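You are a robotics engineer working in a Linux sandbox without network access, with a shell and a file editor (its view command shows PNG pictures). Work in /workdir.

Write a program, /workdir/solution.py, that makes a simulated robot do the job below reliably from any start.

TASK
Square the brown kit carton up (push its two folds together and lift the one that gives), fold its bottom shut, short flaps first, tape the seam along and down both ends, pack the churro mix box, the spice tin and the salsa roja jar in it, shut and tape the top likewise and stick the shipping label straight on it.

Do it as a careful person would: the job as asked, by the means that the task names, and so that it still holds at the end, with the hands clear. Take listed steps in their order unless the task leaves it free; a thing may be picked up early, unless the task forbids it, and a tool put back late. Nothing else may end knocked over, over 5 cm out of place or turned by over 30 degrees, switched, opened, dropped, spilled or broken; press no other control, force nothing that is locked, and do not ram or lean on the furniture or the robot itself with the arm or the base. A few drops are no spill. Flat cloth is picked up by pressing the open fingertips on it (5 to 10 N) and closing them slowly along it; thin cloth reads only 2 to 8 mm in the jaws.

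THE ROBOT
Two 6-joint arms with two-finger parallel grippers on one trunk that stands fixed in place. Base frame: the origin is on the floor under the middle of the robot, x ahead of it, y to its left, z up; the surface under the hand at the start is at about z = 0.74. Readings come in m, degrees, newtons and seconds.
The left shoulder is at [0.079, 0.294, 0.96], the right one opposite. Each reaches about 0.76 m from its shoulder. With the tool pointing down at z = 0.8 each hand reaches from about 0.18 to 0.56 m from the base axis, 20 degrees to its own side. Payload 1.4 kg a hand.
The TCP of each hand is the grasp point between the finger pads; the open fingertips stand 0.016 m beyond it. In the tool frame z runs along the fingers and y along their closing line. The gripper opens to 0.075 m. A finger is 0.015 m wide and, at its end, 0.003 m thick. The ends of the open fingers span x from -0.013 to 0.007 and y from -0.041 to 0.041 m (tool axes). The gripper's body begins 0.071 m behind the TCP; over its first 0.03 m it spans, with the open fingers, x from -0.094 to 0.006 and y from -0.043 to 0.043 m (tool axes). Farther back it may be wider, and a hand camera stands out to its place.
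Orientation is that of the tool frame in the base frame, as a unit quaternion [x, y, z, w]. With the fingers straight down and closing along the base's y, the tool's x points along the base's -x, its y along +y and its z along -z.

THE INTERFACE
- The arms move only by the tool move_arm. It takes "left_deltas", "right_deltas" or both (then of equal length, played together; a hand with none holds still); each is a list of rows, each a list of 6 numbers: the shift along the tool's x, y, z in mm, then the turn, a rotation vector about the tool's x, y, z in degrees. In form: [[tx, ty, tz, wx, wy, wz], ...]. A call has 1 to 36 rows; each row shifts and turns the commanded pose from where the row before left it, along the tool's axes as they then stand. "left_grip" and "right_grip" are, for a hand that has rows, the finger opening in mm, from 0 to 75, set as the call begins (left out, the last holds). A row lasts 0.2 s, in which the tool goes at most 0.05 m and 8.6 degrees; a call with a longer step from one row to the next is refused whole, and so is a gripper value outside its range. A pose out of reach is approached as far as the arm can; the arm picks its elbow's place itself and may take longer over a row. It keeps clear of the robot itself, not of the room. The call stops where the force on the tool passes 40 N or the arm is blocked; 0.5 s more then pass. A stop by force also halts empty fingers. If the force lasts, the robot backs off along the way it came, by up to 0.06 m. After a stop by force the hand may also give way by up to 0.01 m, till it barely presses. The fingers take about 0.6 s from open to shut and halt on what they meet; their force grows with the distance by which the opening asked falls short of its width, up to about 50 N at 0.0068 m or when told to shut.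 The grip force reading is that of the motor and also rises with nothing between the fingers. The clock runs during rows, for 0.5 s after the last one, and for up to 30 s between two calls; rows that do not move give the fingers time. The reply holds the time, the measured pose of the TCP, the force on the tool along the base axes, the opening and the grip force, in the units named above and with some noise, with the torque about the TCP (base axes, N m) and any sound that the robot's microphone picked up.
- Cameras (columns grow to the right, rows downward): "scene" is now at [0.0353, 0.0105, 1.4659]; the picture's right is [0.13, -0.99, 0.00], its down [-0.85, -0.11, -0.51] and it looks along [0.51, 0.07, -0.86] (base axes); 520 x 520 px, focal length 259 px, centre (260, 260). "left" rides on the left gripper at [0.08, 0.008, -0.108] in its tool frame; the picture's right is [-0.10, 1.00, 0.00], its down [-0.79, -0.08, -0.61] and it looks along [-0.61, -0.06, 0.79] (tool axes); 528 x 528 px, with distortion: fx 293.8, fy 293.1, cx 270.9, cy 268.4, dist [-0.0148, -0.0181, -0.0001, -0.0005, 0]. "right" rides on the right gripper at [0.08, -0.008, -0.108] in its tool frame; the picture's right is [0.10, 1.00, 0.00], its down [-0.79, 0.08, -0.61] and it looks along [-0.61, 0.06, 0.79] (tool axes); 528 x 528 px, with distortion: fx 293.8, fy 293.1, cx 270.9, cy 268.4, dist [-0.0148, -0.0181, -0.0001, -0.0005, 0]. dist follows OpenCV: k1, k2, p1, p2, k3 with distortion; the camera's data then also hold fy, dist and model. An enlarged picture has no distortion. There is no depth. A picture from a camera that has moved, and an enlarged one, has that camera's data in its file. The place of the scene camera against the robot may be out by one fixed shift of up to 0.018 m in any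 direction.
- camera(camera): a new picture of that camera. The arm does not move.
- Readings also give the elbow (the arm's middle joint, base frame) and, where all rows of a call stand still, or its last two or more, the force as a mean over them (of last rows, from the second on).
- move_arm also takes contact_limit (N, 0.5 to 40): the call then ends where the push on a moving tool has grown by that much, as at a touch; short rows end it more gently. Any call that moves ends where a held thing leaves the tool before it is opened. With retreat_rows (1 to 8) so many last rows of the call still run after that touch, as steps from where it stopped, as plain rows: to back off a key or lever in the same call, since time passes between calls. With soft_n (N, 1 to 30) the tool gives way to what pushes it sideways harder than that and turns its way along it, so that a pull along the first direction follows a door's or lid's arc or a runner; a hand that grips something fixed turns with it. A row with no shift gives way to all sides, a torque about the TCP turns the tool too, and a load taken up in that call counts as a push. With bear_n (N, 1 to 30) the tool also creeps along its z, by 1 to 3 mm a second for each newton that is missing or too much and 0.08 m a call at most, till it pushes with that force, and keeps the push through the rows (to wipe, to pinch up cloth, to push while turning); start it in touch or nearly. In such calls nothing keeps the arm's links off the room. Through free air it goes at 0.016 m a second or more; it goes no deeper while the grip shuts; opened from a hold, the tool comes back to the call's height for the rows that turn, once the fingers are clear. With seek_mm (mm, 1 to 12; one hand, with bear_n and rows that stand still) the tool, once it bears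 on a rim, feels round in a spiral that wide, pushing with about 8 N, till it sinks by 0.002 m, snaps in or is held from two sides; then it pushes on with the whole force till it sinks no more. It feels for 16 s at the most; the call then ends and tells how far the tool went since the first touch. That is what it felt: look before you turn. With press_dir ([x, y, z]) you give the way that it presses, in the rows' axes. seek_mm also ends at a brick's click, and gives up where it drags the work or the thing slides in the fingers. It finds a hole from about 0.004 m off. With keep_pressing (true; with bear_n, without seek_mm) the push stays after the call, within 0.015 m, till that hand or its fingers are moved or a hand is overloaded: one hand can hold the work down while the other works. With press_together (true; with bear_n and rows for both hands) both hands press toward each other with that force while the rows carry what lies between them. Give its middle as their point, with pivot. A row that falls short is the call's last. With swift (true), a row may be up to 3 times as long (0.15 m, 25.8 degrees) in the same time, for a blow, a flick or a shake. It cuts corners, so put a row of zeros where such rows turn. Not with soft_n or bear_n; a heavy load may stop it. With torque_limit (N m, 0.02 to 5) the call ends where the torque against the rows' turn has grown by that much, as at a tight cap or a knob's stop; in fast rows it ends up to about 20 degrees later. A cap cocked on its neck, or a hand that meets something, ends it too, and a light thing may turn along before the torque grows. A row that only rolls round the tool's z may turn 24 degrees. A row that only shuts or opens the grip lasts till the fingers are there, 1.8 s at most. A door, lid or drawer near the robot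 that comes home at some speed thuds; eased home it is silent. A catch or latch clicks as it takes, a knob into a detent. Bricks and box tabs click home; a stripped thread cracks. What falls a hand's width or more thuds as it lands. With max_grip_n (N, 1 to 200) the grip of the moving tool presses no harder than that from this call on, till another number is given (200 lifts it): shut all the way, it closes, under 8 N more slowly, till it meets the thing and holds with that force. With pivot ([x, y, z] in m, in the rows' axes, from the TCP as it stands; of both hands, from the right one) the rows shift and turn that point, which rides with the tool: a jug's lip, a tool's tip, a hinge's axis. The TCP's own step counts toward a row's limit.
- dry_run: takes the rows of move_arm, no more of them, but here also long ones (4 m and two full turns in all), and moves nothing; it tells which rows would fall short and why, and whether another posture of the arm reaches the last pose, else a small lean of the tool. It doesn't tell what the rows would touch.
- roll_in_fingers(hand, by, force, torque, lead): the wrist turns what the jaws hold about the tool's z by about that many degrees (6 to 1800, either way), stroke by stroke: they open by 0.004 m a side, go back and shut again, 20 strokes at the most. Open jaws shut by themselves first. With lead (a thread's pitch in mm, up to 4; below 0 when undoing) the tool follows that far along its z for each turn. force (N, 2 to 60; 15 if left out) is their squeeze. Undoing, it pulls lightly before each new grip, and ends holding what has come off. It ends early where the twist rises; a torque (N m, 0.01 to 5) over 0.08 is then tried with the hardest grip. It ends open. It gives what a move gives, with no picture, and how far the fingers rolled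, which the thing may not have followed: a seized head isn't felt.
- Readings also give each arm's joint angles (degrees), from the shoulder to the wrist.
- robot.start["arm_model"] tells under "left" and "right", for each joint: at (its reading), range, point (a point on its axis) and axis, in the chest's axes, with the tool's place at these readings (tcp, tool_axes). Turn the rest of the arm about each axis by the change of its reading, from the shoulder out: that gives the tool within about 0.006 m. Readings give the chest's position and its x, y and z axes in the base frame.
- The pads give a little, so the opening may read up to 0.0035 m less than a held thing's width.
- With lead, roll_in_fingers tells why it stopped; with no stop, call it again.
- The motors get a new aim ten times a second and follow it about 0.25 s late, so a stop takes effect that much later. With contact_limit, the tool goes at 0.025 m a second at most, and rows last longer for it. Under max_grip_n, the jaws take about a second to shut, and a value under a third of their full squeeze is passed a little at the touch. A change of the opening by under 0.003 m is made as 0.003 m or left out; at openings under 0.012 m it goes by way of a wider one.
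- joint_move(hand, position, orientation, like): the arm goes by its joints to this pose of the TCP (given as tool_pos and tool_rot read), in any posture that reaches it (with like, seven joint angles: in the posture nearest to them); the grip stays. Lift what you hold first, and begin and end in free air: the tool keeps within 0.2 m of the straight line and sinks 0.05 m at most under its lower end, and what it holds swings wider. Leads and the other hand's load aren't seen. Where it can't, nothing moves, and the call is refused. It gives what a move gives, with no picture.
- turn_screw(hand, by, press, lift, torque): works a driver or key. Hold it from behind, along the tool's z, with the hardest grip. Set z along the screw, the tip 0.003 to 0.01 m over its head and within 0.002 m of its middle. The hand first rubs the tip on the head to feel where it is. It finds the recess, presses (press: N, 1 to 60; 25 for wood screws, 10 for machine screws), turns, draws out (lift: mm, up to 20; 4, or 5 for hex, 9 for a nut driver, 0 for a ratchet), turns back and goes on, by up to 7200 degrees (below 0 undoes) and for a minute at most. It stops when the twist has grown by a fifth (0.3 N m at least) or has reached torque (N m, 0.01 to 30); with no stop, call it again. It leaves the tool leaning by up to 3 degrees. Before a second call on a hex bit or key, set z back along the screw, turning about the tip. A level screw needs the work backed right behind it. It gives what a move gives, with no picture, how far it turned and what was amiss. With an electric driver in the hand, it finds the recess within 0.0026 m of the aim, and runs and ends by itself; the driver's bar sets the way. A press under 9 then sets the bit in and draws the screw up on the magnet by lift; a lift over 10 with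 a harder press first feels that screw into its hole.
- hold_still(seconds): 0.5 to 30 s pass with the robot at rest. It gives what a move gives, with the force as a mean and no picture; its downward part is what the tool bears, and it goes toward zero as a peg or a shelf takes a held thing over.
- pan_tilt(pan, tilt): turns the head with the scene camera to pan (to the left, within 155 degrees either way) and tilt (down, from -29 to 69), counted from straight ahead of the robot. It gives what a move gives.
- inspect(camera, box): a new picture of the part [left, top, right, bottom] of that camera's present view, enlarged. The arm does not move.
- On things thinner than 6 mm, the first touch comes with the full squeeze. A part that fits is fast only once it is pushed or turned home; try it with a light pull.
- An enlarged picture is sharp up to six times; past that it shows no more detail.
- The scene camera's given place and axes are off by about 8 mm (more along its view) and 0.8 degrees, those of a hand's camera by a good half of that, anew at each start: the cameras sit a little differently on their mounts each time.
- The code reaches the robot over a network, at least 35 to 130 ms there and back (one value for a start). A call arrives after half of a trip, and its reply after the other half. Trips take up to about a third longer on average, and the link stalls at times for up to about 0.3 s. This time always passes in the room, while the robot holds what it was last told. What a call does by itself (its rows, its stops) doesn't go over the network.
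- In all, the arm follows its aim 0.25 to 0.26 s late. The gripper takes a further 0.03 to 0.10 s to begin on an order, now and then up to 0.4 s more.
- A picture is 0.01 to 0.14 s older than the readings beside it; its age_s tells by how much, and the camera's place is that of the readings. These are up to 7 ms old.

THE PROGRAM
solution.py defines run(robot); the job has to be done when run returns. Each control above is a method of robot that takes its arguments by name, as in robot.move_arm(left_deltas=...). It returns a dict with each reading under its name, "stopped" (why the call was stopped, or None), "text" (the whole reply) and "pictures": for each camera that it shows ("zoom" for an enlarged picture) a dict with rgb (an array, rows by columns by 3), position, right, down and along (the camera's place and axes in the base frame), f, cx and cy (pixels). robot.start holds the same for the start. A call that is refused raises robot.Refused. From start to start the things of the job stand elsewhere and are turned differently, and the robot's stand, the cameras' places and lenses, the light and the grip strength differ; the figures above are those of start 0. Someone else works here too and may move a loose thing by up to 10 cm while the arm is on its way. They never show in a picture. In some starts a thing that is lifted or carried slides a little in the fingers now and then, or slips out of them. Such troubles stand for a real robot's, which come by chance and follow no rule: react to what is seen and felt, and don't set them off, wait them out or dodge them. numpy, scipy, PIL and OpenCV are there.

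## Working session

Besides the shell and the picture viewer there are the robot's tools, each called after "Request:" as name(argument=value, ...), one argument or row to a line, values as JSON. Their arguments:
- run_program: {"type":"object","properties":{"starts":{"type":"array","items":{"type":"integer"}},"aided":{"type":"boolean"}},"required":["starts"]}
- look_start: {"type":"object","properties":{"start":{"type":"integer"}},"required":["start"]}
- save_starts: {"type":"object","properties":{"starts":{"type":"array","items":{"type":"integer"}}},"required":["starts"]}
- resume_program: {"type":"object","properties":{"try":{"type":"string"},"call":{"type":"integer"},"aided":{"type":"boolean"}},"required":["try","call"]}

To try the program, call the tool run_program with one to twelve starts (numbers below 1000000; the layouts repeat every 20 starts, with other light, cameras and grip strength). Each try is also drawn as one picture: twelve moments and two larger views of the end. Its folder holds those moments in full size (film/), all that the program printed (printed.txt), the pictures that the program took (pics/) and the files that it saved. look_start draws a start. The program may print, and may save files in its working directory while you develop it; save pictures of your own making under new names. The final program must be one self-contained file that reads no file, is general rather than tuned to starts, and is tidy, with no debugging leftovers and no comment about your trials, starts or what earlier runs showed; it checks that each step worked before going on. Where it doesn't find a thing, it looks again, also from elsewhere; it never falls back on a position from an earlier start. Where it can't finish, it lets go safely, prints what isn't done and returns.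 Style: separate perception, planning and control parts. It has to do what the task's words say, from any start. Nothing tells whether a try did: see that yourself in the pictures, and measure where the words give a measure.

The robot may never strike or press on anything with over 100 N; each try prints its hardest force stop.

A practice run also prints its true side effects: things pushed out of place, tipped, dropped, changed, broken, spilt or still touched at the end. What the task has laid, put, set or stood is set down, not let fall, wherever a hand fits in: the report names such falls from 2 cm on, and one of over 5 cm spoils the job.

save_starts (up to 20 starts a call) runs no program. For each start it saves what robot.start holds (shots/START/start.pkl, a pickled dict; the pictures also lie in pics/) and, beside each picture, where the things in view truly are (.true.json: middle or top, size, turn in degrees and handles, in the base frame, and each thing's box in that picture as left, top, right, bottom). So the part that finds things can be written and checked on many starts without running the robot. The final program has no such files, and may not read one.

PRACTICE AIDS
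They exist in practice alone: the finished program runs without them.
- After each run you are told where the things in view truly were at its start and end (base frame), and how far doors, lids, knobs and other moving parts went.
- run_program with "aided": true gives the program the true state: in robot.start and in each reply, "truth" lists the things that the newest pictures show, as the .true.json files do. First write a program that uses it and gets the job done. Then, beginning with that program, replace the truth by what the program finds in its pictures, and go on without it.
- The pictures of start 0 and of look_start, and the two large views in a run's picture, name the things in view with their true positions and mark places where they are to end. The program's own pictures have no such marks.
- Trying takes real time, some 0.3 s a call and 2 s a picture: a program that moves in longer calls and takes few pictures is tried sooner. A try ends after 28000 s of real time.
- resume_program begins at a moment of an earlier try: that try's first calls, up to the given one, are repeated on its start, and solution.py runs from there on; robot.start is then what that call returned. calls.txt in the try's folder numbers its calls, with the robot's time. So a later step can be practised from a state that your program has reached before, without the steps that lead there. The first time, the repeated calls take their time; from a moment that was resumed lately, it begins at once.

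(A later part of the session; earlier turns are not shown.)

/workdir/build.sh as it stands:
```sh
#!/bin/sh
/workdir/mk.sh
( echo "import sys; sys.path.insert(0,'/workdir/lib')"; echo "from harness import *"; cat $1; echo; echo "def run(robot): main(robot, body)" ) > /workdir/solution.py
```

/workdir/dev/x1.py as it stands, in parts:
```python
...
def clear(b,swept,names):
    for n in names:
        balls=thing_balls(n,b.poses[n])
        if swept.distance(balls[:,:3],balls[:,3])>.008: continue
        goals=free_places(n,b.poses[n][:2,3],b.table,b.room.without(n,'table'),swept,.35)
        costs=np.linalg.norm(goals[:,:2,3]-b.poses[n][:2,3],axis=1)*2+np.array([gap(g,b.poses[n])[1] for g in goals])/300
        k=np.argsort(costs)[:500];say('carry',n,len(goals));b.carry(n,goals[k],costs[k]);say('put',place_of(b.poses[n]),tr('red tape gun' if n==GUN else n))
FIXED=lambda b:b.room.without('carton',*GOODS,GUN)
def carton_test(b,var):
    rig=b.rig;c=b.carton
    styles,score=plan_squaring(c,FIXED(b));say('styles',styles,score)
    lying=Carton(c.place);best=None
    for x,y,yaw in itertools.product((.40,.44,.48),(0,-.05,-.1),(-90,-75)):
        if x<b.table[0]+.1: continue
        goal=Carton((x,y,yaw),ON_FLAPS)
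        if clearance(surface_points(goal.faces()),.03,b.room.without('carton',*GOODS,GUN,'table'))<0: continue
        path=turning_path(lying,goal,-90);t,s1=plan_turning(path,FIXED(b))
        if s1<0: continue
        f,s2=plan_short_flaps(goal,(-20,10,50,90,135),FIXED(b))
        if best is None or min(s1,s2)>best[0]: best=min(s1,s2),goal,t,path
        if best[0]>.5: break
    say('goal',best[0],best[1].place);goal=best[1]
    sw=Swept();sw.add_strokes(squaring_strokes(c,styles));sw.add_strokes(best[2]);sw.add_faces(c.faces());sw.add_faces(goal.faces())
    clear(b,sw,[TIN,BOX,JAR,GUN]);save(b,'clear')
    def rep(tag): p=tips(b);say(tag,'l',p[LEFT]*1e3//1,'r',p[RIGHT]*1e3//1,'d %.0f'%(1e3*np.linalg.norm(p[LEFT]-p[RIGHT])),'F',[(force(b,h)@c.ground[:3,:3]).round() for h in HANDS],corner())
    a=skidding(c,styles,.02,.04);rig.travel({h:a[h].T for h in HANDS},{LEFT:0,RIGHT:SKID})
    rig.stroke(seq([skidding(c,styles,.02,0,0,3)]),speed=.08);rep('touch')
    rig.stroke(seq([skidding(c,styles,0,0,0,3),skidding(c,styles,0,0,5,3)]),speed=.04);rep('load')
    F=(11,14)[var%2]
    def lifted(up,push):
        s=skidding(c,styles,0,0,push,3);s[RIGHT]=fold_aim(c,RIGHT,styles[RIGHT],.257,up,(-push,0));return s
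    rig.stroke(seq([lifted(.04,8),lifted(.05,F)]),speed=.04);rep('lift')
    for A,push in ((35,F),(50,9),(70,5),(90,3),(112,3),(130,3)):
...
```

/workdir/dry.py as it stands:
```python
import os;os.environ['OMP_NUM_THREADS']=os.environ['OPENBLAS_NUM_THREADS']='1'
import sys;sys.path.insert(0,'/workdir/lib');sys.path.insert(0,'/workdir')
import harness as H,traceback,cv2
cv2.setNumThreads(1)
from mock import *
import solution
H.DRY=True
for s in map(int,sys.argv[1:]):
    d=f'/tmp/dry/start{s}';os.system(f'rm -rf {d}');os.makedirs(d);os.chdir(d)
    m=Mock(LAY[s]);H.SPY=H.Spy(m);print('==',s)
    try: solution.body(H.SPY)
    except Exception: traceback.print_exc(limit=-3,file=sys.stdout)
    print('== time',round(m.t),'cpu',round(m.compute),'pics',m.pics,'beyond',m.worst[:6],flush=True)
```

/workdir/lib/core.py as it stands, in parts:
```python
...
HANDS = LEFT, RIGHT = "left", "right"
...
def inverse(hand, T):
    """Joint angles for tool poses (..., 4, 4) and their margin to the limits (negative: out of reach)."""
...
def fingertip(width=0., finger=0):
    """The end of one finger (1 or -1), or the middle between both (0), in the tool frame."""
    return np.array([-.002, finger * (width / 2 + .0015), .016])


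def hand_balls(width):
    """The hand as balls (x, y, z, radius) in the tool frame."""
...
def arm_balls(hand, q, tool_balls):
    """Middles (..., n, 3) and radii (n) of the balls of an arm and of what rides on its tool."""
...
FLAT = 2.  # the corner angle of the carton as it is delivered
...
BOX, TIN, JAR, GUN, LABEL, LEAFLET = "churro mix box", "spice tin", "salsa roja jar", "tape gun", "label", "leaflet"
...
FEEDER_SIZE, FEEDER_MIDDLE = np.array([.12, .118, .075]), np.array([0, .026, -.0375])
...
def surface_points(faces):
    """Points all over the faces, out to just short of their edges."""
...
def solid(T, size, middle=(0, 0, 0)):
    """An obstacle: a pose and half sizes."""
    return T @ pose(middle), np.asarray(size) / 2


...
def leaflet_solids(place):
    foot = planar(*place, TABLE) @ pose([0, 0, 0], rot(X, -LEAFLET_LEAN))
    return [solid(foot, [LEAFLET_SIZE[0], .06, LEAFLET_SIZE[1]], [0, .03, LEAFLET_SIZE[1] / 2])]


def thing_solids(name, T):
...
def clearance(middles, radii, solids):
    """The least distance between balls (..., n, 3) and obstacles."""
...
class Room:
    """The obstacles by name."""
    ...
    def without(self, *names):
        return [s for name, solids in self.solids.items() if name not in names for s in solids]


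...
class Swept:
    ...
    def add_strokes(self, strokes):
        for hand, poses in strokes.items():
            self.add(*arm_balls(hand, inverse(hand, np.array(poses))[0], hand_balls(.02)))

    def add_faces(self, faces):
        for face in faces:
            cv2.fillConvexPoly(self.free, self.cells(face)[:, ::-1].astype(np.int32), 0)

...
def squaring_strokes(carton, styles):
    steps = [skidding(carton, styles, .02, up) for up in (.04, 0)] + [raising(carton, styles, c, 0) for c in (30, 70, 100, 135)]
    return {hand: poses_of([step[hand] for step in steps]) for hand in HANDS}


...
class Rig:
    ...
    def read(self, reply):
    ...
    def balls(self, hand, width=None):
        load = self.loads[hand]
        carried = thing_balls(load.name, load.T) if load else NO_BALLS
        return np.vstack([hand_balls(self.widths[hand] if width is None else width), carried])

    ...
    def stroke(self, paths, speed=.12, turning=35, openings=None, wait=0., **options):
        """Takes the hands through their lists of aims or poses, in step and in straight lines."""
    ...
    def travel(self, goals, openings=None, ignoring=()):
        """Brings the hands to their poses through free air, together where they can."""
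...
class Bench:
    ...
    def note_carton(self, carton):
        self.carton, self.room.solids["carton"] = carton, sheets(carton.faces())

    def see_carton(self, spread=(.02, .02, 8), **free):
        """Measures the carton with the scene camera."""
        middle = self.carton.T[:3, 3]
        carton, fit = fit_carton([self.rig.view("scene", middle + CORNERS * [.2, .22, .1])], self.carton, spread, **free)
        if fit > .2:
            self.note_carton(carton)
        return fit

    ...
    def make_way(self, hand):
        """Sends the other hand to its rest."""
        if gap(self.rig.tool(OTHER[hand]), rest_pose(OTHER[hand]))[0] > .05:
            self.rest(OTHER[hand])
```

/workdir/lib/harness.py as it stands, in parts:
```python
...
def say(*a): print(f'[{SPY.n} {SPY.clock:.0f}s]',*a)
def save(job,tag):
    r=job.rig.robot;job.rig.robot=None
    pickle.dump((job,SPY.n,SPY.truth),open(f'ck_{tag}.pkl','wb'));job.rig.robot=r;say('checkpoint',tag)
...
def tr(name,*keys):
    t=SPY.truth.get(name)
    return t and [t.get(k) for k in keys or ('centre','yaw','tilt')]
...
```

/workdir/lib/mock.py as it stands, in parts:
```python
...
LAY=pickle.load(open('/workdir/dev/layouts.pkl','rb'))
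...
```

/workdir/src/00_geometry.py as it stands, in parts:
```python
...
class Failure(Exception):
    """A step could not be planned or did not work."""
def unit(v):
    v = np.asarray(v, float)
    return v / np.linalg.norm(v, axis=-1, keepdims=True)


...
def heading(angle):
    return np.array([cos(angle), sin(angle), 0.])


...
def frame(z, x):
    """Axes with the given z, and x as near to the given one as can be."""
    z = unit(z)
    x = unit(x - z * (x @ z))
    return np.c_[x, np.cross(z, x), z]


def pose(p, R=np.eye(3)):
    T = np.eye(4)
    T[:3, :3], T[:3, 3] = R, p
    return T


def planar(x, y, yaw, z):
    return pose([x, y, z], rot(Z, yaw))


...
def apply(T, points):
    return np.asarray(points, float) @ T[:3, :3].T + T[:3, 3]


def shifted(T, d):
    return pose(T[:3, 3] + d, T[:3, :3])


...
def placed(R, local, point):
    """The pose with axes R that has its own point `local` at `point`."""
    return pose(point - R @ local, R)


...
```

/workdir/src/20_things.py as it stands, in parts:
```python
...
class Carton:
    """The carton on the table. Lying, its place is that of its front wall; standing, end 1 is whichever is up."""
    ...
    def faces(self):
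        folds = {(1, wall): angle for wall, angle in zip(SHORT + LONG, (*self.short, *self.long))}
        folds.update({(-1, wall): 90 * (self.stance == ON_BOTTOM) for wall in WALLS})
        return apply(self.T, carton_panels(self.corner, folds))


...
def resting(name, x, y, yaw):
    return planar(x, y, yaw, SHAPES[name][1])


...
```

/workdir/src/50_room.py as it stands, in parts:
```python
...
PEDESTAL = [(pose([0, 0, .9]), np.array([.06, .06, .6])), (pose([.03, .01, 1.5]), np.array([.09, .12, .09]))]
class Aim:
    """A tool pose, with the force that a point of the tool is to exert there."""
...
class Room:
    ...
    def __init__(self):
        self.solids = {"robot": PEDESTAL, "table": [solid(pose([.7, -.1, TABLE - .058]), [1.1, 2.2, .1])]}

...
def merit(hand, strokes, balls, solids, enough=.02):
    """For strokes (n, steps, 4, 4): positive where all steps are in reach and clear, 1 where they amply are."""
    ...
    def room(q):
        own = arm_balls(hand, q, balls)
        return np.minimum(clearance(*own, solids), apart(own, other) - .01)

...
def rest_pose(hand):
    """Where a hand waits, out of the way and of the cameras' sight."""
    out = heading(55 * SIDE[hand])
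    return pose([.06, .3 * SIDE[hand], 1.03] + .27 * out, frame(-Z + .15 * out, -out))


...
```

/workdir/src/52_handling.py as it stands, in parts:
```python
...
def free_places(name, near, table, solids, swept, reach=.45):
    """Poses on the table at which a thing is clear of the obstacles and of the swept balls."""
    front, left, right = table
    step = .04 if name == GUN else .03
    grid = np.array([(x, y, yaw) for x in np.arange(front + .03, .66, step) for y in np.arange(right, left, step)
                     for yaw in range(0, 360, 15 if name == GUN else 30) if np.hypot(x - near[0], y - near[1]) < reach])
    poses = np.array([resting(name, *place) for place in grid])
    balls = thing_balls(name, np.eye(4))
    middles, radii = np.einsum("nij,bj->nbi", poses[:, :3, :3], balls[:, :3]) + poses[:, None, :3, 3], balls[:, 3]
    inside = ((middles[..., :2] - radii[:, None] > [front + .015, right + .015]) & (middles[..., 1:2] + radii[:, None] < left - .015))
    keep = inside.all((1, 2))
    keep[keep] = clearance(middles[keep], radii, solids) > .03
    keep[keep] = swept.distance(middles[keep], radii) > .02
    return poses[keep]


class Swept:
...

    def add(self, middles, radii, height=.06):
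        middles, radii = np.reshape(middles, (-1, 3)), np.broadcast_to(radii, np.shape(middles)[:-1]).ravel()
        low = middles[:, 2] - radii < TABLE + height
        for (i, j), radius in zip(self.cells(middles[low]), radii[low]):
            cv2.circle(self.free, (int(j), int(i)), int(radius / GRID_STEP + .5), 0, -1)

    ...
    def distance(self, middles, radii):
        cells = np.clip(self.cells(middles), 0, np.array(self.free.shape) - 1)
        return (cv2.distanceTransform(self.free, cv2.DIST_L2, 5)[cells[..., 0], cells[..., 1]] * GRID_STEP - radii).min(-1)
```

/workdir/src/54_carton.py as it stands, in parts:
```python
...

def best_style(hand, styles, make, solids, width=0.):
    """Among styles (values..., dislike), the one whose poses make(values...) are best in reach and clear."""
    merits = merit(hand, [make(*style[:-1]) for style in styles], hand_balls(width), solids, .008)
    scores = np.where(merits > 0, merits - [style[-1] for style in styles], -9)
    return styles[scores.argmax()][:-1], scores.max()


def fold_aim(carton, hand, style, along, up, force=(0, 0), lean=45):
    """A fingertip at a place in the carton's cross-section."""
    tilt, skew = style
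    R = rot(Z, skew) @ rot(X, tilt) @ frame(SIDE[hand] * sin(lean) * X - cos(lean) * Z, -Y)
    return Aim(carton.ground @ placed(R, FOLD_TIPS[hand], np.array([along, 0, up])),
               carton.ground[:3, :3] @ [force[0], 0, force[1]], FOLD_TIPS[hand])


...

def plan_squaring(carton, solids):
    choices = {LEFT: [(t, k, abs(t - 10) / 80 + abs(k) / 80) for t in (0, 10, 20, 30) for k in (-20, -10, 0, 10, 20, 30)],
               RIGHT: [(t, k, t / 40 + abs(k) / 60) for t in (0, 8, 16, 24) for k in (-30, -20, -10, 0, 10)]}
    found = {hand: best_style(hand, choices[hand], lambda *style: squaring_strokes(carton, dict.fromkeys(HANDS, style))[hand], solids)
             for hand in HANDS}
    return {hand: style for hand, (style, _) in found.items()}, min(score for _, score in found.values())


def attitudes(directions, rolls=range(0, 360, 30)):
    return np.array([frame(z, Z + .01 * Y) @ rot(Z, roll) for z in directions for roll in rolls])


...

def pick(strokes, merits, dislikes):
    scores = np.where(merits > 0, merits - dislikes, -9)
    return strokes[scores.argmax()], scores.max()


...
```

```bash
cd /workdir && (python dry.py 2 5 6 3 7 > /tmp/a.txt 2>&1 &) ; python dry.py 8 11 9 10 > /tmp/b.txt 2>&1; sleep 8; cat /tmp/a.txt /tmp/b.txt | sed 's/np.float64//g; s/array//g' | grep -E "==|styles|goal|carry|turn |short |park|take|path|label g|lay|press [-0-9]|Error|Fail|File" | cut -c1-130
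```

```text
== 2
[21 17s] styles {'left': (10, 30), 'right': (0, -30)} 0.2061321589443752
[21 17s] goal 0.3608554787586673 [  0.44  -0.1  -90.  ]
[21 17s] carry spice tin 276
[32 43s] carry churro mix box 198
[42 55s] carry tape gun 189
[68 96s] turn 0.496893150188142 [([[-78.,  25., -45.],
[76 110s] short 0.323031133510105 [([[ 0.3, -0.8, -0.4],
== time 147 cpu 15 pics 25 beyond []
== 5
[21 16s] styles {'left': (10, 0), 'right': (0, -30)} -9.0
[21 16s] goal 0.270388798461154 [  0.48  -0.05 -90.  ]
[21 16s] carry spice tin 208
[32 41s] carry churro mix box 112
  File "/workdir/solution.py", line 138, in body
  File "/workdir/solution.py", line 32, in carton_test
    a=skidding(c,styles,.02,.04);rig.travel({h:a[h].T for h in HANDS},{LEFT:0,RIGHT:SKID})
  File "/workdir/lib/core.py", line 1373, in travel
    raise Failure(f"a pose is out of the {hand} arm's reach")
core.Failure: a pose is out of the right arm's reach
== time 52 cpu 12 pics 17 beyond []
== 6
[21 17s] styles {'left': (10, 10), 'right': (0, -20)} 0.4561321589443891
[21 17s] goal 0.3608554787586762 [  0.48  -0.05 -75.  ]
[21 17s] carry spice tin 214
[32 43s] carry churro mix box 94
[57 88s] turn 0.9196152422706633 [([[-59.,  31., -74.],
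[65 103s] short 0.32700198854996965 [([[ 0.3, -0.8, -0.4],
== time 139 cpu 15 pics 24 beyond []
== 3
[21 18s] park 69
[32 41s] parked [ 0.36  -0.605 30.   ] None
[37 48s] take True 0.020999999999999998 None [ 0.369 -0.6    0.834  1.   ]
[37 48s] tape path 1.0 [ 0.472 -0.366  0.763] [-0.241  0.97   0.   ] el 75 press 6
== time 80 cpu 10 pics 29 beyond []
== 8
[21 17s] styles {'left': (0, -20), 'right': (16, -30)} -9.0
[21 17s] goal 0.3608554787586752 [  0.4   -0.05 -75.  ]
[21 17s] carry spice tin 490
[32 43s] carry churro mix box 234
[42 55s] carry salsa roja jar 116
[52 66s] carry tape gun 387
  File "/workdir/solution.py", line 138, in body
  File "/workdir/solution.py", line 32, in carton_test
    a=skidding(c,styles,.02,.04);rig.travel({h:a[h].T for h in HANDS},{LEFT:0,RIGHT:SKID})
  File "/workdir/lib/core.py", line 1373, in travel
    raise Failure(f"a pose is out of the {hand} arm's reach")
core.Failure: a pose is out of the left arm's reach
== time 81 cpu 15 pics 19 beyond []
== 11
[21 17s] styles {'left': (0, -20), 'right': (0, -10)} -9.0
[21 17s] goal 0.3608554787586673 [  0.44   0.   -90.  ]
[21 17s] carry spice tin 74
[32 40s] carry salsa roja jar 24
[42 52s] carry tape gun 537
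  File "/workdir/solution.py", line 138, in body
  File "/workdir/solution.py", line 32, in carton_test
    a=skidding(c,styles,.02,.04);rig.travel({h:a[h].T for h in HANDS},{LEFT:0,RIGHT:SKID})
  File "/workdir/lib/core.py", line 1373, in travel
    raise Failure(f"a pose is out of the {hand} arm's reach")
core.Failure: a pose is out of the left arm's reach
== time 65 cpu 12 pics 18 beyond []
== 9
[26 31s] take True 0.020999999999999998 None [ 0.402 -0.684  0.839  1.   ]
[26 31s] tape path 1.0 [ 0.479 -0.461  0.763] [-0.292  0.956  0.   ] el 90 press 10
== time 64 cpu 10 pics 28 beyond []
== 10
[21 18s] label grasp 0.65 (-20, 10, 1)
[31 35s] lay 0.7 15 [ 0.272 -0.078  0.751]
[37 41s] press 1.0
== time 51 cpu 10 pics 33 beyond []
```

```bash
cd /workdir && cat > /tmp/t.py <<'E'
import sys;sys.path.insert(0,'/workdir/lib')
from mock import *
np.set_printoptions(precision=2,suppress=True,linewidth=200)
def room_of(l):
    r=Room();r.solids[LEAFLET]=leaflet_solids(l['leaflet']);T=resting(LABEL,*l['things'][LABEL]);r.solids['feeder']=[solid(T,FEEDER_SIZE,FEEDER_MIDDLE)];r.solids[LABEL]=thing_solids(LABEL,T);return r
if __name__=='__main__':
  for s in (5,8,11,2,0):
    l=LAY[s];c=Carton(l['carton'],corner=FLAT);r=room_of(l)
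    for h,sts in ((LEFT,[(10,0),(10,20),(20,30),(30,30)]),(RIGHT,[(0,0),(0,-30),(16,-10)])):
      for st in sts:
        P=squaring_strokes(c,dict.fromkeys(HANDS,st))[h];q,m=inverse(h,P);cl=clearance(*arm_balls(h,q,hand_balls(0)),r.without())
        print(s,h,st,m.round(),(cl*1e3).round(),q[m.argmin()].round())
E
cp /tmp/t.py lib/rooms.py; python /tmp/t.py
```

```text
5 left (10, 0) [55. 55. 54. 54. 46. 46.] [46.  6.  6.  5.  5.  5.] [ 35.  62. 100. -42.  68.  67.]
5 left (10, 20) [37. 37. 37. 37. 38. 38.] [46.  6.  6.  5.  5.  5.] [ 43.  54.  98. -17.  96.  81.]
5 left (20, 30) [33. 33. 32. 35. 39. 39.] [45.  5.  5.  5.  4.  4.] [ 49.  54.  96. -14. 114.  86.]
5 left (30, 30) [38. 38. 38. 42. 39. 39.] [45.  5.  5.  4. -1. -1.] [ 51.  56.  94. -13. 123.  80.]
5 right (0, 0) [-244. -244. -215. -167. -120.  -68.] [ 45.  18.  68. 121. 133. 104.] [-22.  92.  14. 110.  61. -57.]
5 right (0, -30) [-181. -181. -150.  -97.  -42.   21.] [ 44.  14.  69. 130. 146. 112.] [-27.  88.  14.  98.  49. -29.]
5 right (16, -10) [-191. -191. -161. -110.  -56.   11.] [ 41.  12.  67. 126. 142. 111.] [-26.  88.  14. 103.  48. -57.]
8 left (10, 0) [18. 18.  8. 17. 23. 23.] [-12. -40. -39. -40. -44. -44.] [33. 83. 34. 29. 58. 38.]
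8 left (10, 20) [46. 46. 40. 47. 47. 47.] [-12. -20. -19. -18. -17. -17.] [36. 68. 66.  3. 72. 58.]
8 left (20, 30) [58. 57. 53. 55. 50. 50.] [ -4. -13. -13. -17.  -9.  -9.] [ 37.  66.  88. -38.  78.  62.]
8 left (30, 30) [63. 58. 56. 55. 45. 45.] [ 6. -9. -8. -6. -8. -8.] [ 39.  66.  91. -43.  84.  54.]
8 right (0, 0) [-123. -123. -100.  -66.  -33.    7.] [ 46.  13.  74. 136. 149. 112.] [-37.  92.  14. 104.  55. -45.]
8 right (0, -30) [-44. -44. -18.  19.  36.  46.] [ 48.  10.  80. 147. 154. 112.] [-41.  87.  14.  89.  46. -14.]
8 right (16, -10) [-57. -56. -31.   9.  28.  43.] [ 46.   9.  78. 146. 153. 111.] [-40.  87.  14.  94.  45. -42.]
11 left (10, 0) [-56. -56. -57. -57. -58. -58.] [ -3. -16. -13.  -7. -19. -19.] [24. 96. 14. 47. 30. 15.]
11 left (10, 20) [19. 19. 16. 23. 28. 28.] [ -5. -15. -15.  -7. -17. -17.] [28. 79. 42. 25. 58. 38.]
11 left (20, 30) [47. 47. 45. 49. 48. 48.] [  9. -12.  -1.  -4.   0.   0.] [31. 66. 71. -2. 71. 44.]
11 left (30, 30) [57. 56. 54. 53. 49. 49.] [19. -3.  5.  4. -1. -1.] [ 28.  69.  83. -33.  60.  42.]
11 right (0, 0) [ 4.  9.  9. 14. 26. 44.] [ 49.   9.  81. 147. 154. 112.] [-39.  73.  45.  84.  49. -30.]
11 right (0, -30) [43. 43. 44. 46. 51. 57.] [ 49.   9.  81. 147. 154. 112.] [-43.  49.  91.  37.  45.   5.]
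11 right (16, -10) [41. 41. 41. 43. 47. 53.] [ 48.   8.  80. 146. 153. 111.] [-41.  50.  86.  44.  43. -22.]
2 left (10, 0) [46. 46. 42. 45. 37. 37.] [  6. -15.  -3.  -4.  -7.  -7.] [24. 70. 74. -7. 39. 39.]
2 left (10, 20) [66. 62. 60. 59. 52. 52.] [5. 6. 6. 5. 5. 5.] [ 27.  63.  96. -36.  57.  59.]
2 left (20, 30) [61. 61. 59. 56. 39. 39.] [27.  5.  5.  5.  4.  4.] [ 31.  60. 106. -49.  74.  59.]
2 left (30, 30) [64. 58. 60. 49. 34. 34.] [41.  5.  5.  4. -1. -1.] [ 33.  59. 109. -54.  79.  52.]
2 right (0, 0) [-74. -74. -53. -26.  -1.  23.] [ 47.  12.  77. 144. 154. 112.] [-31.  92.  14. 101.  53. -41.]
2 right (0, -30) [20. 22. 28. 35. 45. 49.] [ 49.   9.  81. 147. 154. 112.] [-36.  70.  48.  68.  45.  -8.]
2 right (16, -10) [ 9. 11. 19. 28. 42. 46.] [ 48.   8.  80. 146. 153. 111.] [-35.  76.  35.  79.  44. -35.]
0 left (10, 0) [31. 31. 34. 32. 20. 20.] [46.  6.  6.  5.  5.  5.] [ 24.  50. 144. -68.  52.  55.]
0 left (10, 20) [22. 23. 26. 23. -1. -1.] [46.  6.  6.  5.  5.  5.] [ 33.  55. 153. -89.  77.  72.]
0 left (20, 30) [20. 20. 25. 19. -6. -6.] [45.  5.  5.  5.  4.  4.] [ 43.  55. 155. -94.  99.  72.]
0 left (30, 30) [20. 21. 25. 18. -8. -8.] [45.  5.  5.  4. -1. -1.] [ 47.  56. 155. -96. 107.  65.]
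0 right (0, 0) [-20. -16.  -5.   2.  15.  37.] [ 49.   9.  81. 147. 154. 112.] [-19.  88.  14. 108.  55. -46.]
0 right (0, -30) [29. 35. 34. 39. 44. 49.] [ 49.   9.  81. 147. 154. 112.] [-25.  56.  77.  59.  46. -16.]
0 right (16, -10) [22. 27. 27. 33. 42. 45.] [ 48.   8.  80. 146. 153. 111.] [-23.  58.  71.  66.  45. -43.]
```

```bash
cd /workdir && python - <<'E'
p='/workdir/src/54_carton.py';s=open(p).read()
a=s.index("def best_style");b=s.index("def fold_aim");s=s[:a]+s[b:]
a=s.index("def plan_squaring");b=s.index("def attitudes")
s=s[:a]+'''def plan_squaring(carton, table, solids):
    """Where to square the carton, and each hand's tilt and skew."""
    styles = {LEFT: [(tilt, skew) for tilt in (0, 10, 20) for skew in (-15, 0, 15)], RIGHT: [(0, skew) for skew in (-25, -12, 0)]}
    origin = carton.but(place=(0, 0, 0))
    strokes = {hand: np.array([squaring_strokes(origin, dict.fromkeys(HANDS, style))[hand] for style in styles[hand]])
               for hand in HANDS}
    dislikes = {hand: np.abs(np.array(styles[hand]) - [10 * (hand == LEFT), 0]).sum(1) / 100 for hand in HANDS}
    outline, best = surface_points(origin.faces()), (-9, None, None)
    for place in [carton.place, *itertools.product(np.arange(.34, .51, .03), np.arange(-.14, .05, .03), (-100, -90, -80))]:
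        T = planar(*place, 0)
        if min(apply(T, [[-.14, 0, 0], [.29, 0, 0]])[:, 0]) < table[0] + .045 or clearance(apply(T, outline), .012, solids[1:]) < 0:
            continue
        scores = {hand: graded(merit(hand, T @ strokes[hand], hand_balls(0), solids, .005), dislikes[hand]) for hand in HANDS}
        shift = np.linalg.norm((place - carton.place) * [1, 1, .002])
        score = sum(s.max() for s in scores.values()) - 1.5 * shift - .1 * (shift > 0)
        if score > best[0]:
            best = score, carton.but(place=place), {hand: styles[hand][scores[hand].argmax()] for hand in HANDS}
    if best[0] < -3:
        raise Failure("there is no place to square the carton")
    return best[1:]


def sliding_path(start, goal):
    return np.array([planar(*place, TABLE) for place in np.linspace(start.place, goal.place, 4)])


def plan_sliding(start, goal, solids):
    """The right hand's open fingertips pressed on the flat carton, along its way."""
    styles = list(itertools.product((.03, .075, .12), (-.035, 0), range(0, 360, 30), (-30, -15, 0, 15)))
    grips = np.array([placed(frame(-Z, heading(yaw)) @ rot(Y, lean), fingertip(), np.array([x, y, .012])) for x, y, yaw, lean in styles])
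    strokes = sliding_path(start, goal) @ grips[:, None]
    dislikes = np.abs(np.array(styles) - [.075, 0, 0, 0]) @ [3, 3, 0, .01]
    return pick(strokes, merit(RIGHT, strokes, hand_balls(OPEN), solids, .012), dislikes)


'''+s[b:]
s=s.replace('''def pick(strokes, merits, dislikes):
    scores = np.where(merits > 0, merits - dislikes, -9)
''','''def graded(merits, dislikes):
    return np.where(merits > 0, merits - dislikes, -9)


def pick(strokes, merits, dislikes):
    scores = graded(merits, dislikes)
''')
open(p,'w').write(s)
p='/workdir/src/50_room.py';s=open(p).read()
s=s.replace('{"robot": PEDESTAL, "table": [solid(pose([.7, -.1, TABLE - .058]), [1.1, 2.2, .1])]}','{"table": [solid(pose([.7, -.1, TABLE - .058]), [1.1, 2.2, .1])], "robot": PEDESTAL}')
open(p,'w').write(s)
p='/workdir/dev/x1.py';s=open(p).read()
s=s.replace("styles,score=plan_squaring(c,FIXED(b));say('styles',styles,score)","c0=c;c,styles=plan_squaring(c,b.table,FIXED(b));say('styles',styles,c.place)")
s=s.replace("    clear(b,sw,[TIN,BOX,JAR,GUN]);save(b,'clear')\n","""    for q in np.linspace(c0.place,c.place,5): sw.add_faces(c.but(place=q).faces())
    clear(b,sw,[TIN,BOX,JAR]);b.make_way(RIGHT)
    for k in range(3):
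        c0=b.carton
        if np.linalg.norm((c0.place-c.place)*[1,1,.002])<.015: break
        S,m=plan_sliding(c0,c,b.room.without('carton'));say('slide',m)
        rig.travel({RIGHT:shifted(S[0],.03*Z)},{RIGHT:OPEN});N=(4,7)[var%2]
        rig.stroke({RIGHT:[S[0]]+[Aim(T,-N*Z+unit(S[-1][:3,3]-S[0][:3,3])*N*.4*(0<k)) for k,T in enumerate(S)]+[S[-1],shifted(S[-1],.03*Z)]},speed=.08)
        rig.travel({RIGHT:shifted(rest_pose(RIGHT),.1*Y)})
        b.note_carton(c);fit=b.see_carton((.08,.08,30));say('slid',fit,b.carton.place,tr('brown kit carton'))
    c=b.carton;sw.add_strokes(squaring_strokes(c,styles));clear(b,sw,[GUN]);save(b,'clear')
""")
open(p,'w').write(s)
E
./build.sh dev/x1.py; (python dry.py 2 5 6 > /tmp/a.txt 2>&1 &) ; python dry.py 8 11 1 > /tmp/b.txt 2>&1; sleep 8; cat /tmp/a.txt /tmp/b.txt | sed 's/np.float64//g; s/array//g' | grep -E "==|styles|goal|carry|slid|turn |short |park|take|path|label g|lay|press [-0-9]|Error|Fail|File" | cut -c1-100
```

```text
== 2
[21 17s] styles {'left': (10, 0), 'right': (0, 0)} [   0.43   -0.08 -100.  ]
[21 17s] goal 0.3608554787586673 [  0.44   0.   -90.  ]
[21 17s] carry spice tin 126
[32 43s] carry churro mix box 8
[42 57s] carry salsa roja jar 4
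[53 69s] slide 1.0
[57 79s] slid 0.7333333333333333 [   0.427   -0.08  -100.012] None
[72 105s] turn 0.7604904735669178 [([[-70.,  17.,  92.],
[80 117s] short 0.3320777145078024 [([[ 0.3, -0.8, -0.4],
== time 154 cpu 15 pics 26 beyond []
== 5
[21 16s] styles {'left': (10, 0), 'right': (0, 0)} [   0.49   -0.11 -100.  ]
[21 16s] goal 0.3608554787586762 [  0.48  -0.05 -75.  ]
[21 16s] carry spice tin 56
[32 42s] carry churro mix box 8
[42 53s] carry salsa roja jar 0
  File "/workdir/solution.py", line 13, in clear
    k=np.argsort(costs)[:500];say('carry',n,len(goals));b.carry(n,goals[k],costs[k]);say('put',place
  File "/workdir/lib/core.py", line 1593, in carry
    hand, grasp, goal = plan_transfer(name, self.poses[name], goals, costs, self.room.without(name),
  File "/workdir/lib/core.py", line 1028, in plan_transfer
    raise Failure(f"no way to carry the {name}")
core.Failure: no way to carry the salsa roja jar
== time 53 cpu 13 pics 17 beyond []
== 6
[21 17s] styles {'left': (10, 0), 'right': (0, 0)} [   0.46   -0.14 -100.  ]
[21 17s] goal 0.3608554787586762 [  0.48  -0.05 -75.  ]
[21 17s] carry spice tin 210
[32 44s] carry churro mix box 92
[42 57s] carry salsa roja jar 0
  File "/workdir/solution.py", line 13, in clear
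    k=np.argsort(costs)[:500];say('carry',n,len(goals));b.carry(n,goals[k],costs[k]);say('put',place
  File "/workdir/lib/core.py", line 1593, in carry
    hand, grasp, goal = plan_transfer(name, self.poses[name], goals, costs, self.room.without(name),
  File "/workdir/lib/core.py", line 1028, in plan_transfer
    raise Failure(f"no way to carry the {name}")
core.Failure: no way to carry the salsa roja jar
== time 57 cpu 14 pics 17 beyond []
== 8
[21 17s] styles {'left': (10, 0), 'right': (0, 0)} [   0.4    -0.14 -100.  ]
[21 17s] goal 0.3608554787586752 [  0.4   -0.05 -75.  ]
[21 17s] carry spice tin 240
[32 42s] carry churro mix box 54
[42 55s] carry salsa roja jar 0
  File "/workdir/solution.py", line 13, in clear
    k=np.argsort(costs)[:500];say('carry',n,len(goals));b.carry(n,goals[k],costs[k]);say('put',place
  File "/workdir/lib/core.py", line 1593, in carry
    hand, grasp, goal = plan_transfer(name, self.poses[name], goals, costs, self.room.without(name),
  File "/workdir/lib/core.py", line 1028, in plan_transfer
    raise Failure(f"no way to carry the {name}")
core.Failure: no way to carry the salsa roja jar
== time 55 cpu 13 pics 17 beyond []
== 11
[21 17s] styles {'left': (10, 0), 'right': (0, 0)} [   0.43   -0.14 -100.  ]
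[21 17s] goal 0.3608554787586762 [  0.48  -0.05 -75.  ]
[21 17s] carry spice tin 80
[32 42s] carry salsa roja jar 48
[43 56s] slide 1.0
[47 65s] slid 0.725 [   0.427   -0.14  -100.001] None
[62 91s] turn 0.9196152422706633 [([[-71.,  29., -75.],
[70 105s] short 0.3263232094343284 [([[ 0.3, -0.8, -0.4],
== time 141 cpu 15 pics 25 beyond []
== 1
[21 17s] styles {'left': (10, 0), 'right': (0, 0)} [   0.43   -0.14 -100.  ]
[21 17s] goal 0.3608554787586752 [  0.4   -0.05 -75.  ]
[21 17s] carry spice tin 626
[32 46s] carry churro mix box 530
[43 61s] slide 1.0
[47 70s] slid 0.7333333333333333 [   0.426   -0.14  -100.041] None
[62 97s] turn 0.9196152422706633 [([[-56.,  27., -67.],
[70 110s] short 0.4807913899631582 [([[ 0.3, -0.8, -0.4],
== time 146 cpu 20 pics 25 beyond []
```

```bash
cd /workdir && python - <<'E'
p='/workdir/src/52_handling.py';s=open(p).read()
s=s.replace("radii, solids) > .03","radii, solids) > .02").replace("radii) > .02\n    return poses","radii) > .012\n    return poses").replace("height=.06","height=.048").replace("step = .04 if name == GUN else .03","step = .04 if name == GUN else .02")
s=s.replace("for yaw in range(0, 360, 15 if name == GUN else 30)","for yaw in range(0, 360, 15 if name == GUN else 45)")
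open(p,'w').write(s)
p='/workdir/dev/x1.py';s=open(p).read()
s=s.replace("        k=np.argsort(costs)[:500];","        if n!=GUN: costs-=goals[:,1,3]*4\n        if not len(goals): say('no room',n);continue\n        k=np.argsort(costs)[:500];")
s=s.replace("swept.distance(balls[:,:3],balls[:,3])>.008","swept.distance(balls[:,:3],balls[:,3])>.004")
open(p,'w').write(s)
E
./build.sh dev/x1.py; (python dry.py 2 5 6 > /tmp/a.txt 2>&1 &) ; python dry.py 8 11 1 > /tmp/b.txt 2>&1; sleep 8; cat /tmp/a.txt /tmp/b.txt | sed 's/np.float64//g; s/array//g' | grep -E "==|room|carry|Error|Fail|File" | cut -c1-100
```

```text
== 2
[21 17s] carry spice tin 354
[32 43s] carry churro mix box 250
[42 56s] carry salsa roja jar 216
== time 153 cpu 16 pics 26 beyond []
== 5
[21 16s] carry spice tin 170
[32 43s] carry churro mix box 58
[42 54s] no room salsa roja jar
== time 145 cpu 15 pics 25 beyond []
== 6
[21 17s] carry spice tin 420
[32 45s] carry churro mix box 260
== time 152 cpu 16 pics 25 beyond []
== 8
[21 17s] carry spice tin 520
[32 42s] carry churro mix box 302
[42 56s] carry salsa roja jar 196
== time 158 cpu 16 pics 26 beyond []
== 11
[21 17s] carry spice tin 168
[32 44s] carry salsa roja jar 116
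== time 144 cpu 16 pics 25 beyond []
== 1
[21 17s] carry spice tin 1032
[32 48s] carry churro mix box 720
== time 150 cpu 20 pics 25 beyond []
```

Request:
run_program(
  starts=[0,1,2,3,4,5,6,7,8,9,10,11],
  aided=true,
)

```text
start 0: the program ran to its end; ended at 86 s after 61 calls; force stops 0; side effects: tk carton left is still touched; tk gun is still touched; picture: runs/021_start0/film.png
truly, at the start (base frame, m): brown kit carton middle [0.371, -0.08, 0.742], turned -73.0 degrees; churro mix box middle [0.433, 0.207, 0.759], turned 23.0 degrees; brown kit carton inside top [0.328, -0.093, 0.818], turned -73.0 degrees; spice tin middle [0.299, 0.126, 0.756], turned 25.0 degrees; salsa roja jar middle [0.494, 0.386, 0.76], turned -111.0 degrees; shipping label middle [0.582, 0.175, 0.815], turned -97.0 degrees; brown kit carton left bottom flap middle [0.28, -0.071, 0.748], turned to 0.0 degrees (shut 90.0, open 0.0); brown kit carton left wall middle [0.361, -0.047, 0.748], turned to 2.0 degrees (shut 90.0, open 0.0); brown kit carton front bottom flap middle [0.286, -0.106, 0.742], turned to 0.0 degrees (shut 90.0, open 0.0); brown kit carton left top flap middle [0.442, -0.022, 0.748], turned to 0.0 degrees (shut 90.0, open 0.0); brown kit carton front top flap middle [0.456, -0.055, 0.742], turned to 0.0 degrees (shut 90.0, open 0.0); brown kit carton back wall middle [0.414, -0.224, 0.751], turned to 178.0 degrees (shut 90.0, open 0.0); brown kit carton back bottom flap middle [0.329, -0.249, 0.751], turned to 0.0 degrees (shut 90.0, open 0.0); brown kit carton back top flap middle [0.499, -0.198, 0.751], turned to 0.0 degrees (shut 90.0, open 0.0); label feeder middle [0.608, 0.171, 0.777], turned -97.0 degrees; red tape gun middle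 [0.436, -0.404, 0.769], turned 0.0 degrees
truly, at the end (base frame, m): brown kit carton middle [0.377, -0.095, 0.742], turned -73.0 degrees; churro mix box middle [0.433, 0.207, 0.759], turned 23.0 degrees; brown kit carton inside top [0.335, -0.108, 0.818], turned -73.0 degrees; spice tin middle [0.299, 0.126, 0.756], turned 25.0 degrees; salsa roja jar middle [0.494, 0.386, 0.76], turned -111.0 degrees; shipping label middle [0.582, 0.175, 0.815], turned -97.0 degrees; brown kit carton left wall middle [0.367, -0.062, 0.748], turned to 2.0 degrees (shut 90.0, open 0.0); red tape gun middle [0.511, -0.259, 0.927], turned 113.0 degrees; brown kit carton left bottom flap middle [0.286, -0.086, 0.748], turned to 0.0 degrees (shut 90.0, open 0.0); brown kit carton left top flap middle [0.448, -0.037, 0.748], turned to 0.0 degrees (shut 90.0, open 0.0); brown kit carton front bottom flap middle [0.292, -0.121, 0.742], turned to 0.0 degrees (shut 90.0, open 0.0); brown kit carton front top flap middle [0.462, -0.069, 0.742], turned to 0.0 degrees (shut 90.0, open 0.0); brown kit carton back top flap middle [0.506, -0.212, 0.751], turned to 0.5 degrees (shut 90.0, open 0.0); brown kit carton back wall middle [0.421, -0.238, 0.751], turned to 178.0 degrees (shut 90.0, open 0.0); brown kit carton back bottom flap middle [0.337, -0.264, 0.751], turned to 0.0 degrees (shut 90.0, open 0.0); carton leaflet middle [0.761, -0.155, 0.873], turned -85.0 degrees
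truly, parts that move: brown kit carton left bottom flap turns from 90 (shut) to 0 (open) degrees: 0 at the start, 0 to 0 on the way, 0 at the end; brown kit carton left wall turns from 90 (shut) to 0 (open) degrees: 2 at the start, 2 to 2 on the way, 2 at the end; brown kit carton front bottom flap turns from 90 (shut) to 0 (open) degrees: 0 at the start, 0 to 0 on the way, 0 at the end; brown kit carton left top flap turns from 90 (shut) to 0 (open) degrees: 0 at the start, 0 to 0 on the way, 0 at the end; brown kit carton front top flap turns from 90 (shut) to 0 (open) degrees: 0 at the start, 0 to 0 on the way, 0 at the end; brown kit carton back wall turns from 90 (shut) to 0 (open) degrees: 178 at the start, 178 to 178 on the way, 178 at the end; brown kit carton back bottom flap turns from 90 (shut) to 0 (open) degrees: 0 at the start, 0 to 0 on the way, 0 at the end; brown kit carton back top flap turns from 90 (shut) to 0 (open) degrees: 0 at the start, 0 to 0.5 on the way, 0.5 at the end

start 1: the program ran to its end; ended at 160 s after 84 calls; force stops 0; side effects: none; picture: runs/021_start1/film.png
truly, at the start (base frame, m): brown kit carton middle [0.501, -0.141, 0.742], turned -88.0 degrees; churro mix box middle [0.502, 0.069, 0.759], turned 76.0 degrees; brown kit carton inside top [0.456, -0.143, 0.818], turned -88.0 degrees; spice tin middle [0.408, 0.051, 0.756], turned -102.0 degrees; salsa roja jar middle [0.453, 0.182, 0.76], turned 157.0 degrees; shipping label middle [0.615, 0.09, 0.815], turned -77.0 degrees; brown kit carton left bottom flap middle [0.415, -0.11, 0.748], turned to 0.0 degrees (shut 90.0, open 0.0); brown kit carton front bottom flap middle [0.412, -0.145, 0.742], turned to 0.0 degrees (shut 90.0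, open 0.0); brown kit carton back bottom flap middle [0.418, -0.295, 0.751], turned to 0.0 degrees (shut 90.0, open 0.0); brown kit carton left wall middle [0.5, -0.106, 0.748], turned to 2.0 degrees (shut 90.0, open 0.0); brown kit carton back wall middle [0.507, -0.291, 0.751], turned to 178.0 degrees (shut 90.0, open 0.0); brown kit carton left top flap middle [0.584, -0.103, 0.748], turned to 0.0 degrees (shut 90.0, open 0.0); brown kit carton front top flap middle [0.59, -0.138, 0.742], turned to 0.0 degrees (shut 90.0, open 0.0); brown kit carton back top flap middle [0.596, -0.287, 0.751], turned to 0.0 degrees (shut 90.0, open 0.0); folded teal t-shirt middle [0.526, 0.688, 0.791], turned -90.0 degrees; folded teal t-shirt middle [0.528, 0.695, 0.771], turned -89.0 degrees
truly, at the end (base frame, m): brown kit carton middle [0.434, -0.2, 0.742], turned -90.0 degrees; churro mix box middle [0.507, 0.332, 0.759], turned 91.0 degrees; spice tin middle [0.407, 0.352, 0.756], turned -89.0 degrees; salsa roja jar middle [0.453, 0.182, 0.76], turned 157.0 degrees; shipping label middle [0.615, 0.09, 0.815], turned -77.0 degrees; brown kit carton back wall middle [0.434, -0.199, 0.895], turned to 89.8 degrees (shut 90.0, open 0.0); brown kit carton back bottom flap middle [0.345, -0.199, 0.895], turned to 0.1 degrees (shut 90.0, open 0.0); brown kit carton back top flap middle [0.523, -0.199, 0.896], turned to -0.8 degrees (shut 90.0, open 0.0); brown kit carton left wall middle [0.434, -0.087, 0.819], turned to 90.2 degrees (shut 90.0, open 0.0); brown kit carton left bottom flap middle [0.349, -0.088, 0.819], turned to 0.0 degrees (shut 90.0, open 0.0); brown kit carton left top flap middle [0.518, -0.088, 0.819], turned to 1.2 degrees (shut 90.0, open 0.0); brown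 kit carton right wall middle [0.434, -0.311, 0.819], turned to 90.2 degrees (shut 90.0, open 0.0); brown kit carton right bottom flap middle [0.349, -0.311, 0.819], turned to -0.0 degrees (shut 90.0, open 0.0); brown kit carton right top flap middle [0.519, -0.311, 0.819], turned to -0.0 degrees (shut 90.0, open 0.0); brown kit carton front bottom flap middle [0.345, -0.2, 0.742], turned to 0.2 degrees (shut 90.0, open 0.0); brown kit carton front top flap middle [0.523, -0.199, 0.742], turned to 0.1 degrees (shut 90.0, open 0.0)
truly, parts that move: brown kit carton left bottom flap turns from 90 (shut) to 0 (open) degrees: 0 at the start, 0 to 0 on the way, 0 at the end; brown kit carton front bottom flap turns from 90 (shut) to 0 (open) degrees: 0 at the start, 0 to 0.3 on the way, 0.2 at the end; brown kit carton back bottom flap turns from 90 (shut) to 0 (open) degrees: 0 at the start, 0 to 0.1 on the way, 0.1 at the end; brown kit carton left wall turns from 90 (shut) to 0 (open) degrees: 2 at the start, 2 to 135 on the way, 90.2 at the end; brown kit carton back wall turns from 90 (shut) to 0 (open) degrees: 178 at the start, 45 to 178 on the way, 89.8 at the end; brown kit carton left top flap turns from 90 (shut) to 0 (open) degrees: 0 at the start, 0 to 3.7 on the way, 1.2 at the end; brown kit carton front top flap turns from 90 (shut) to 0 (open) degrees: 0 at the start, 0 to 0.1 on the way, 0.1 at the end; brown kit carton back top flap turns from 90 (shut) to 0 (open) degrees: 0 at the start, -1 to 0 on the way, -0.8 at the end

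start 2: the program ran to its end; ended at 120 s after 75 calls; force stops 0; side effects: tk carton left bottom is still touched; tk carton right bottom is still touched; picture: runs/021_start2/film.png
truly, at the start (base frame, m): brown kit carton middle [0.5, -0.18, 0.742], turned -90.0 degrees; churro mix box middle [0.492, 0.045, 0.759], turned -94.0 degrees; brown kit carton inside top [0.455, -0.18, 0.818], turned -90.0 degrees; spice tin middle [0.384, 0.017, 0.756], turned -20.0 degrees; salsa roja jar middle [0.474, 0.177, 0.76], turned 121.0 degrees; shipping label middle [0.615, 0.075, 0.815], turned -90.0 degrees; brown kit carton left bottom flap middle [0.415, -0.145, 0.748], turned to 0.0 degrees (shut 90.0, open 0.0); brown kit carton front bottom flap middle [0.411, -0.18, 0.742], turned to 0.0 degrees (shut 90.0, open 0.0); brown kit carton left wall middle [0.5, -0.145, 0.748], turned to 2.0 degrees (shut 90.0, open 0.0); brown kit carton back bottom flap middle [0.411, -0.33, 0.751], turned to 0.0 degrees (shut 90.0, open 0.0); brown kit carton back wall middle [0.5, -0.33, 0.751], turned to 178.0 degrees (shut 90.0, open 0.0); brown kit carton left top flap middle [0.585, -0.145, 0.748], turned to 0.0 degrees (shut 90.0, open 0.0); brown kit carton front top flap middle [0.589, -0.18, 0.742], turned to 0.0 degrees (shut 90.0, open 0.0); folded teal t-shirt middle [0.526, 0.638, 0.791], turned -90.0 degrees; folded teal t-shirt middle [0.528, 0.645, 0.771], turned -89.0 degrees; folded teal t-shirt middle [0.516, 0.639, 0.75], turned -91.0 degrees
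truly, at the end (base frame, m): brown kit carton middle [0.38, -0.081, 0.866], turned -97.0 degrees; churro mix box middle [0.588, 0.268, 0.759], turned -90.0 degrees; brown kit carton inside top [0.456, -0.09, 0.911], turned -97.0 degrees; spice tin middle [0.381, 0.287, 0.756], turned 0.0 degrees; salsa roja jar middle [0.474, 0.177, 0.76], turned 121.0 degrees; shipping label middle [0.615, 0.075, 0.815], turned -90.0 degrees; brown kit carton left bottom flap middle [0.463, -0.019, 0.922], turned to 76.7 degrees (shut 90.0, open 0.0); brown kit carton right bottom flap middle [0.448, -0.168, 0.924], turned to 74.1 degrees (shut 90.0, open 0.0); brown kit carton right wall middle [0.443, -0.205, 0.866], turned to 87.2 degrees (shut 90.0, open 0.0); brown kit carton front bottom flap middle [0.379, -0.081, 0.955], turned to -1.5 degrees (shut 90.0, open 0.0); brown kit carton left wall middle [0.469, 0.017, 0.866], turned to 87.2 degrees (shut 90.0, open 0.0); brown kit carton back bottom flap middle [0.533, -0.106, 0.955], turned to -1.5 degrees (shut 90.0, open 0.0); brown kit carton back wall middle [0.532, -0.106, 0.866], turned to 92.8 degrees (shut 90.0, open 0.0); brown kit carton right top flap middle [0.442, -0.205, 0.782], turned to 0.0 degrees (shut 90.0, open 0.0); brown kit carton left top flap middle [0.469, 0.017, 0.782], turned to 1.3 degrees (shut 90.0, open 0.0); brown kit carton front top flap middle [0.379, -0.081, 0.778], turned to -0.8 degrees (shut 90.0, open 0.0)
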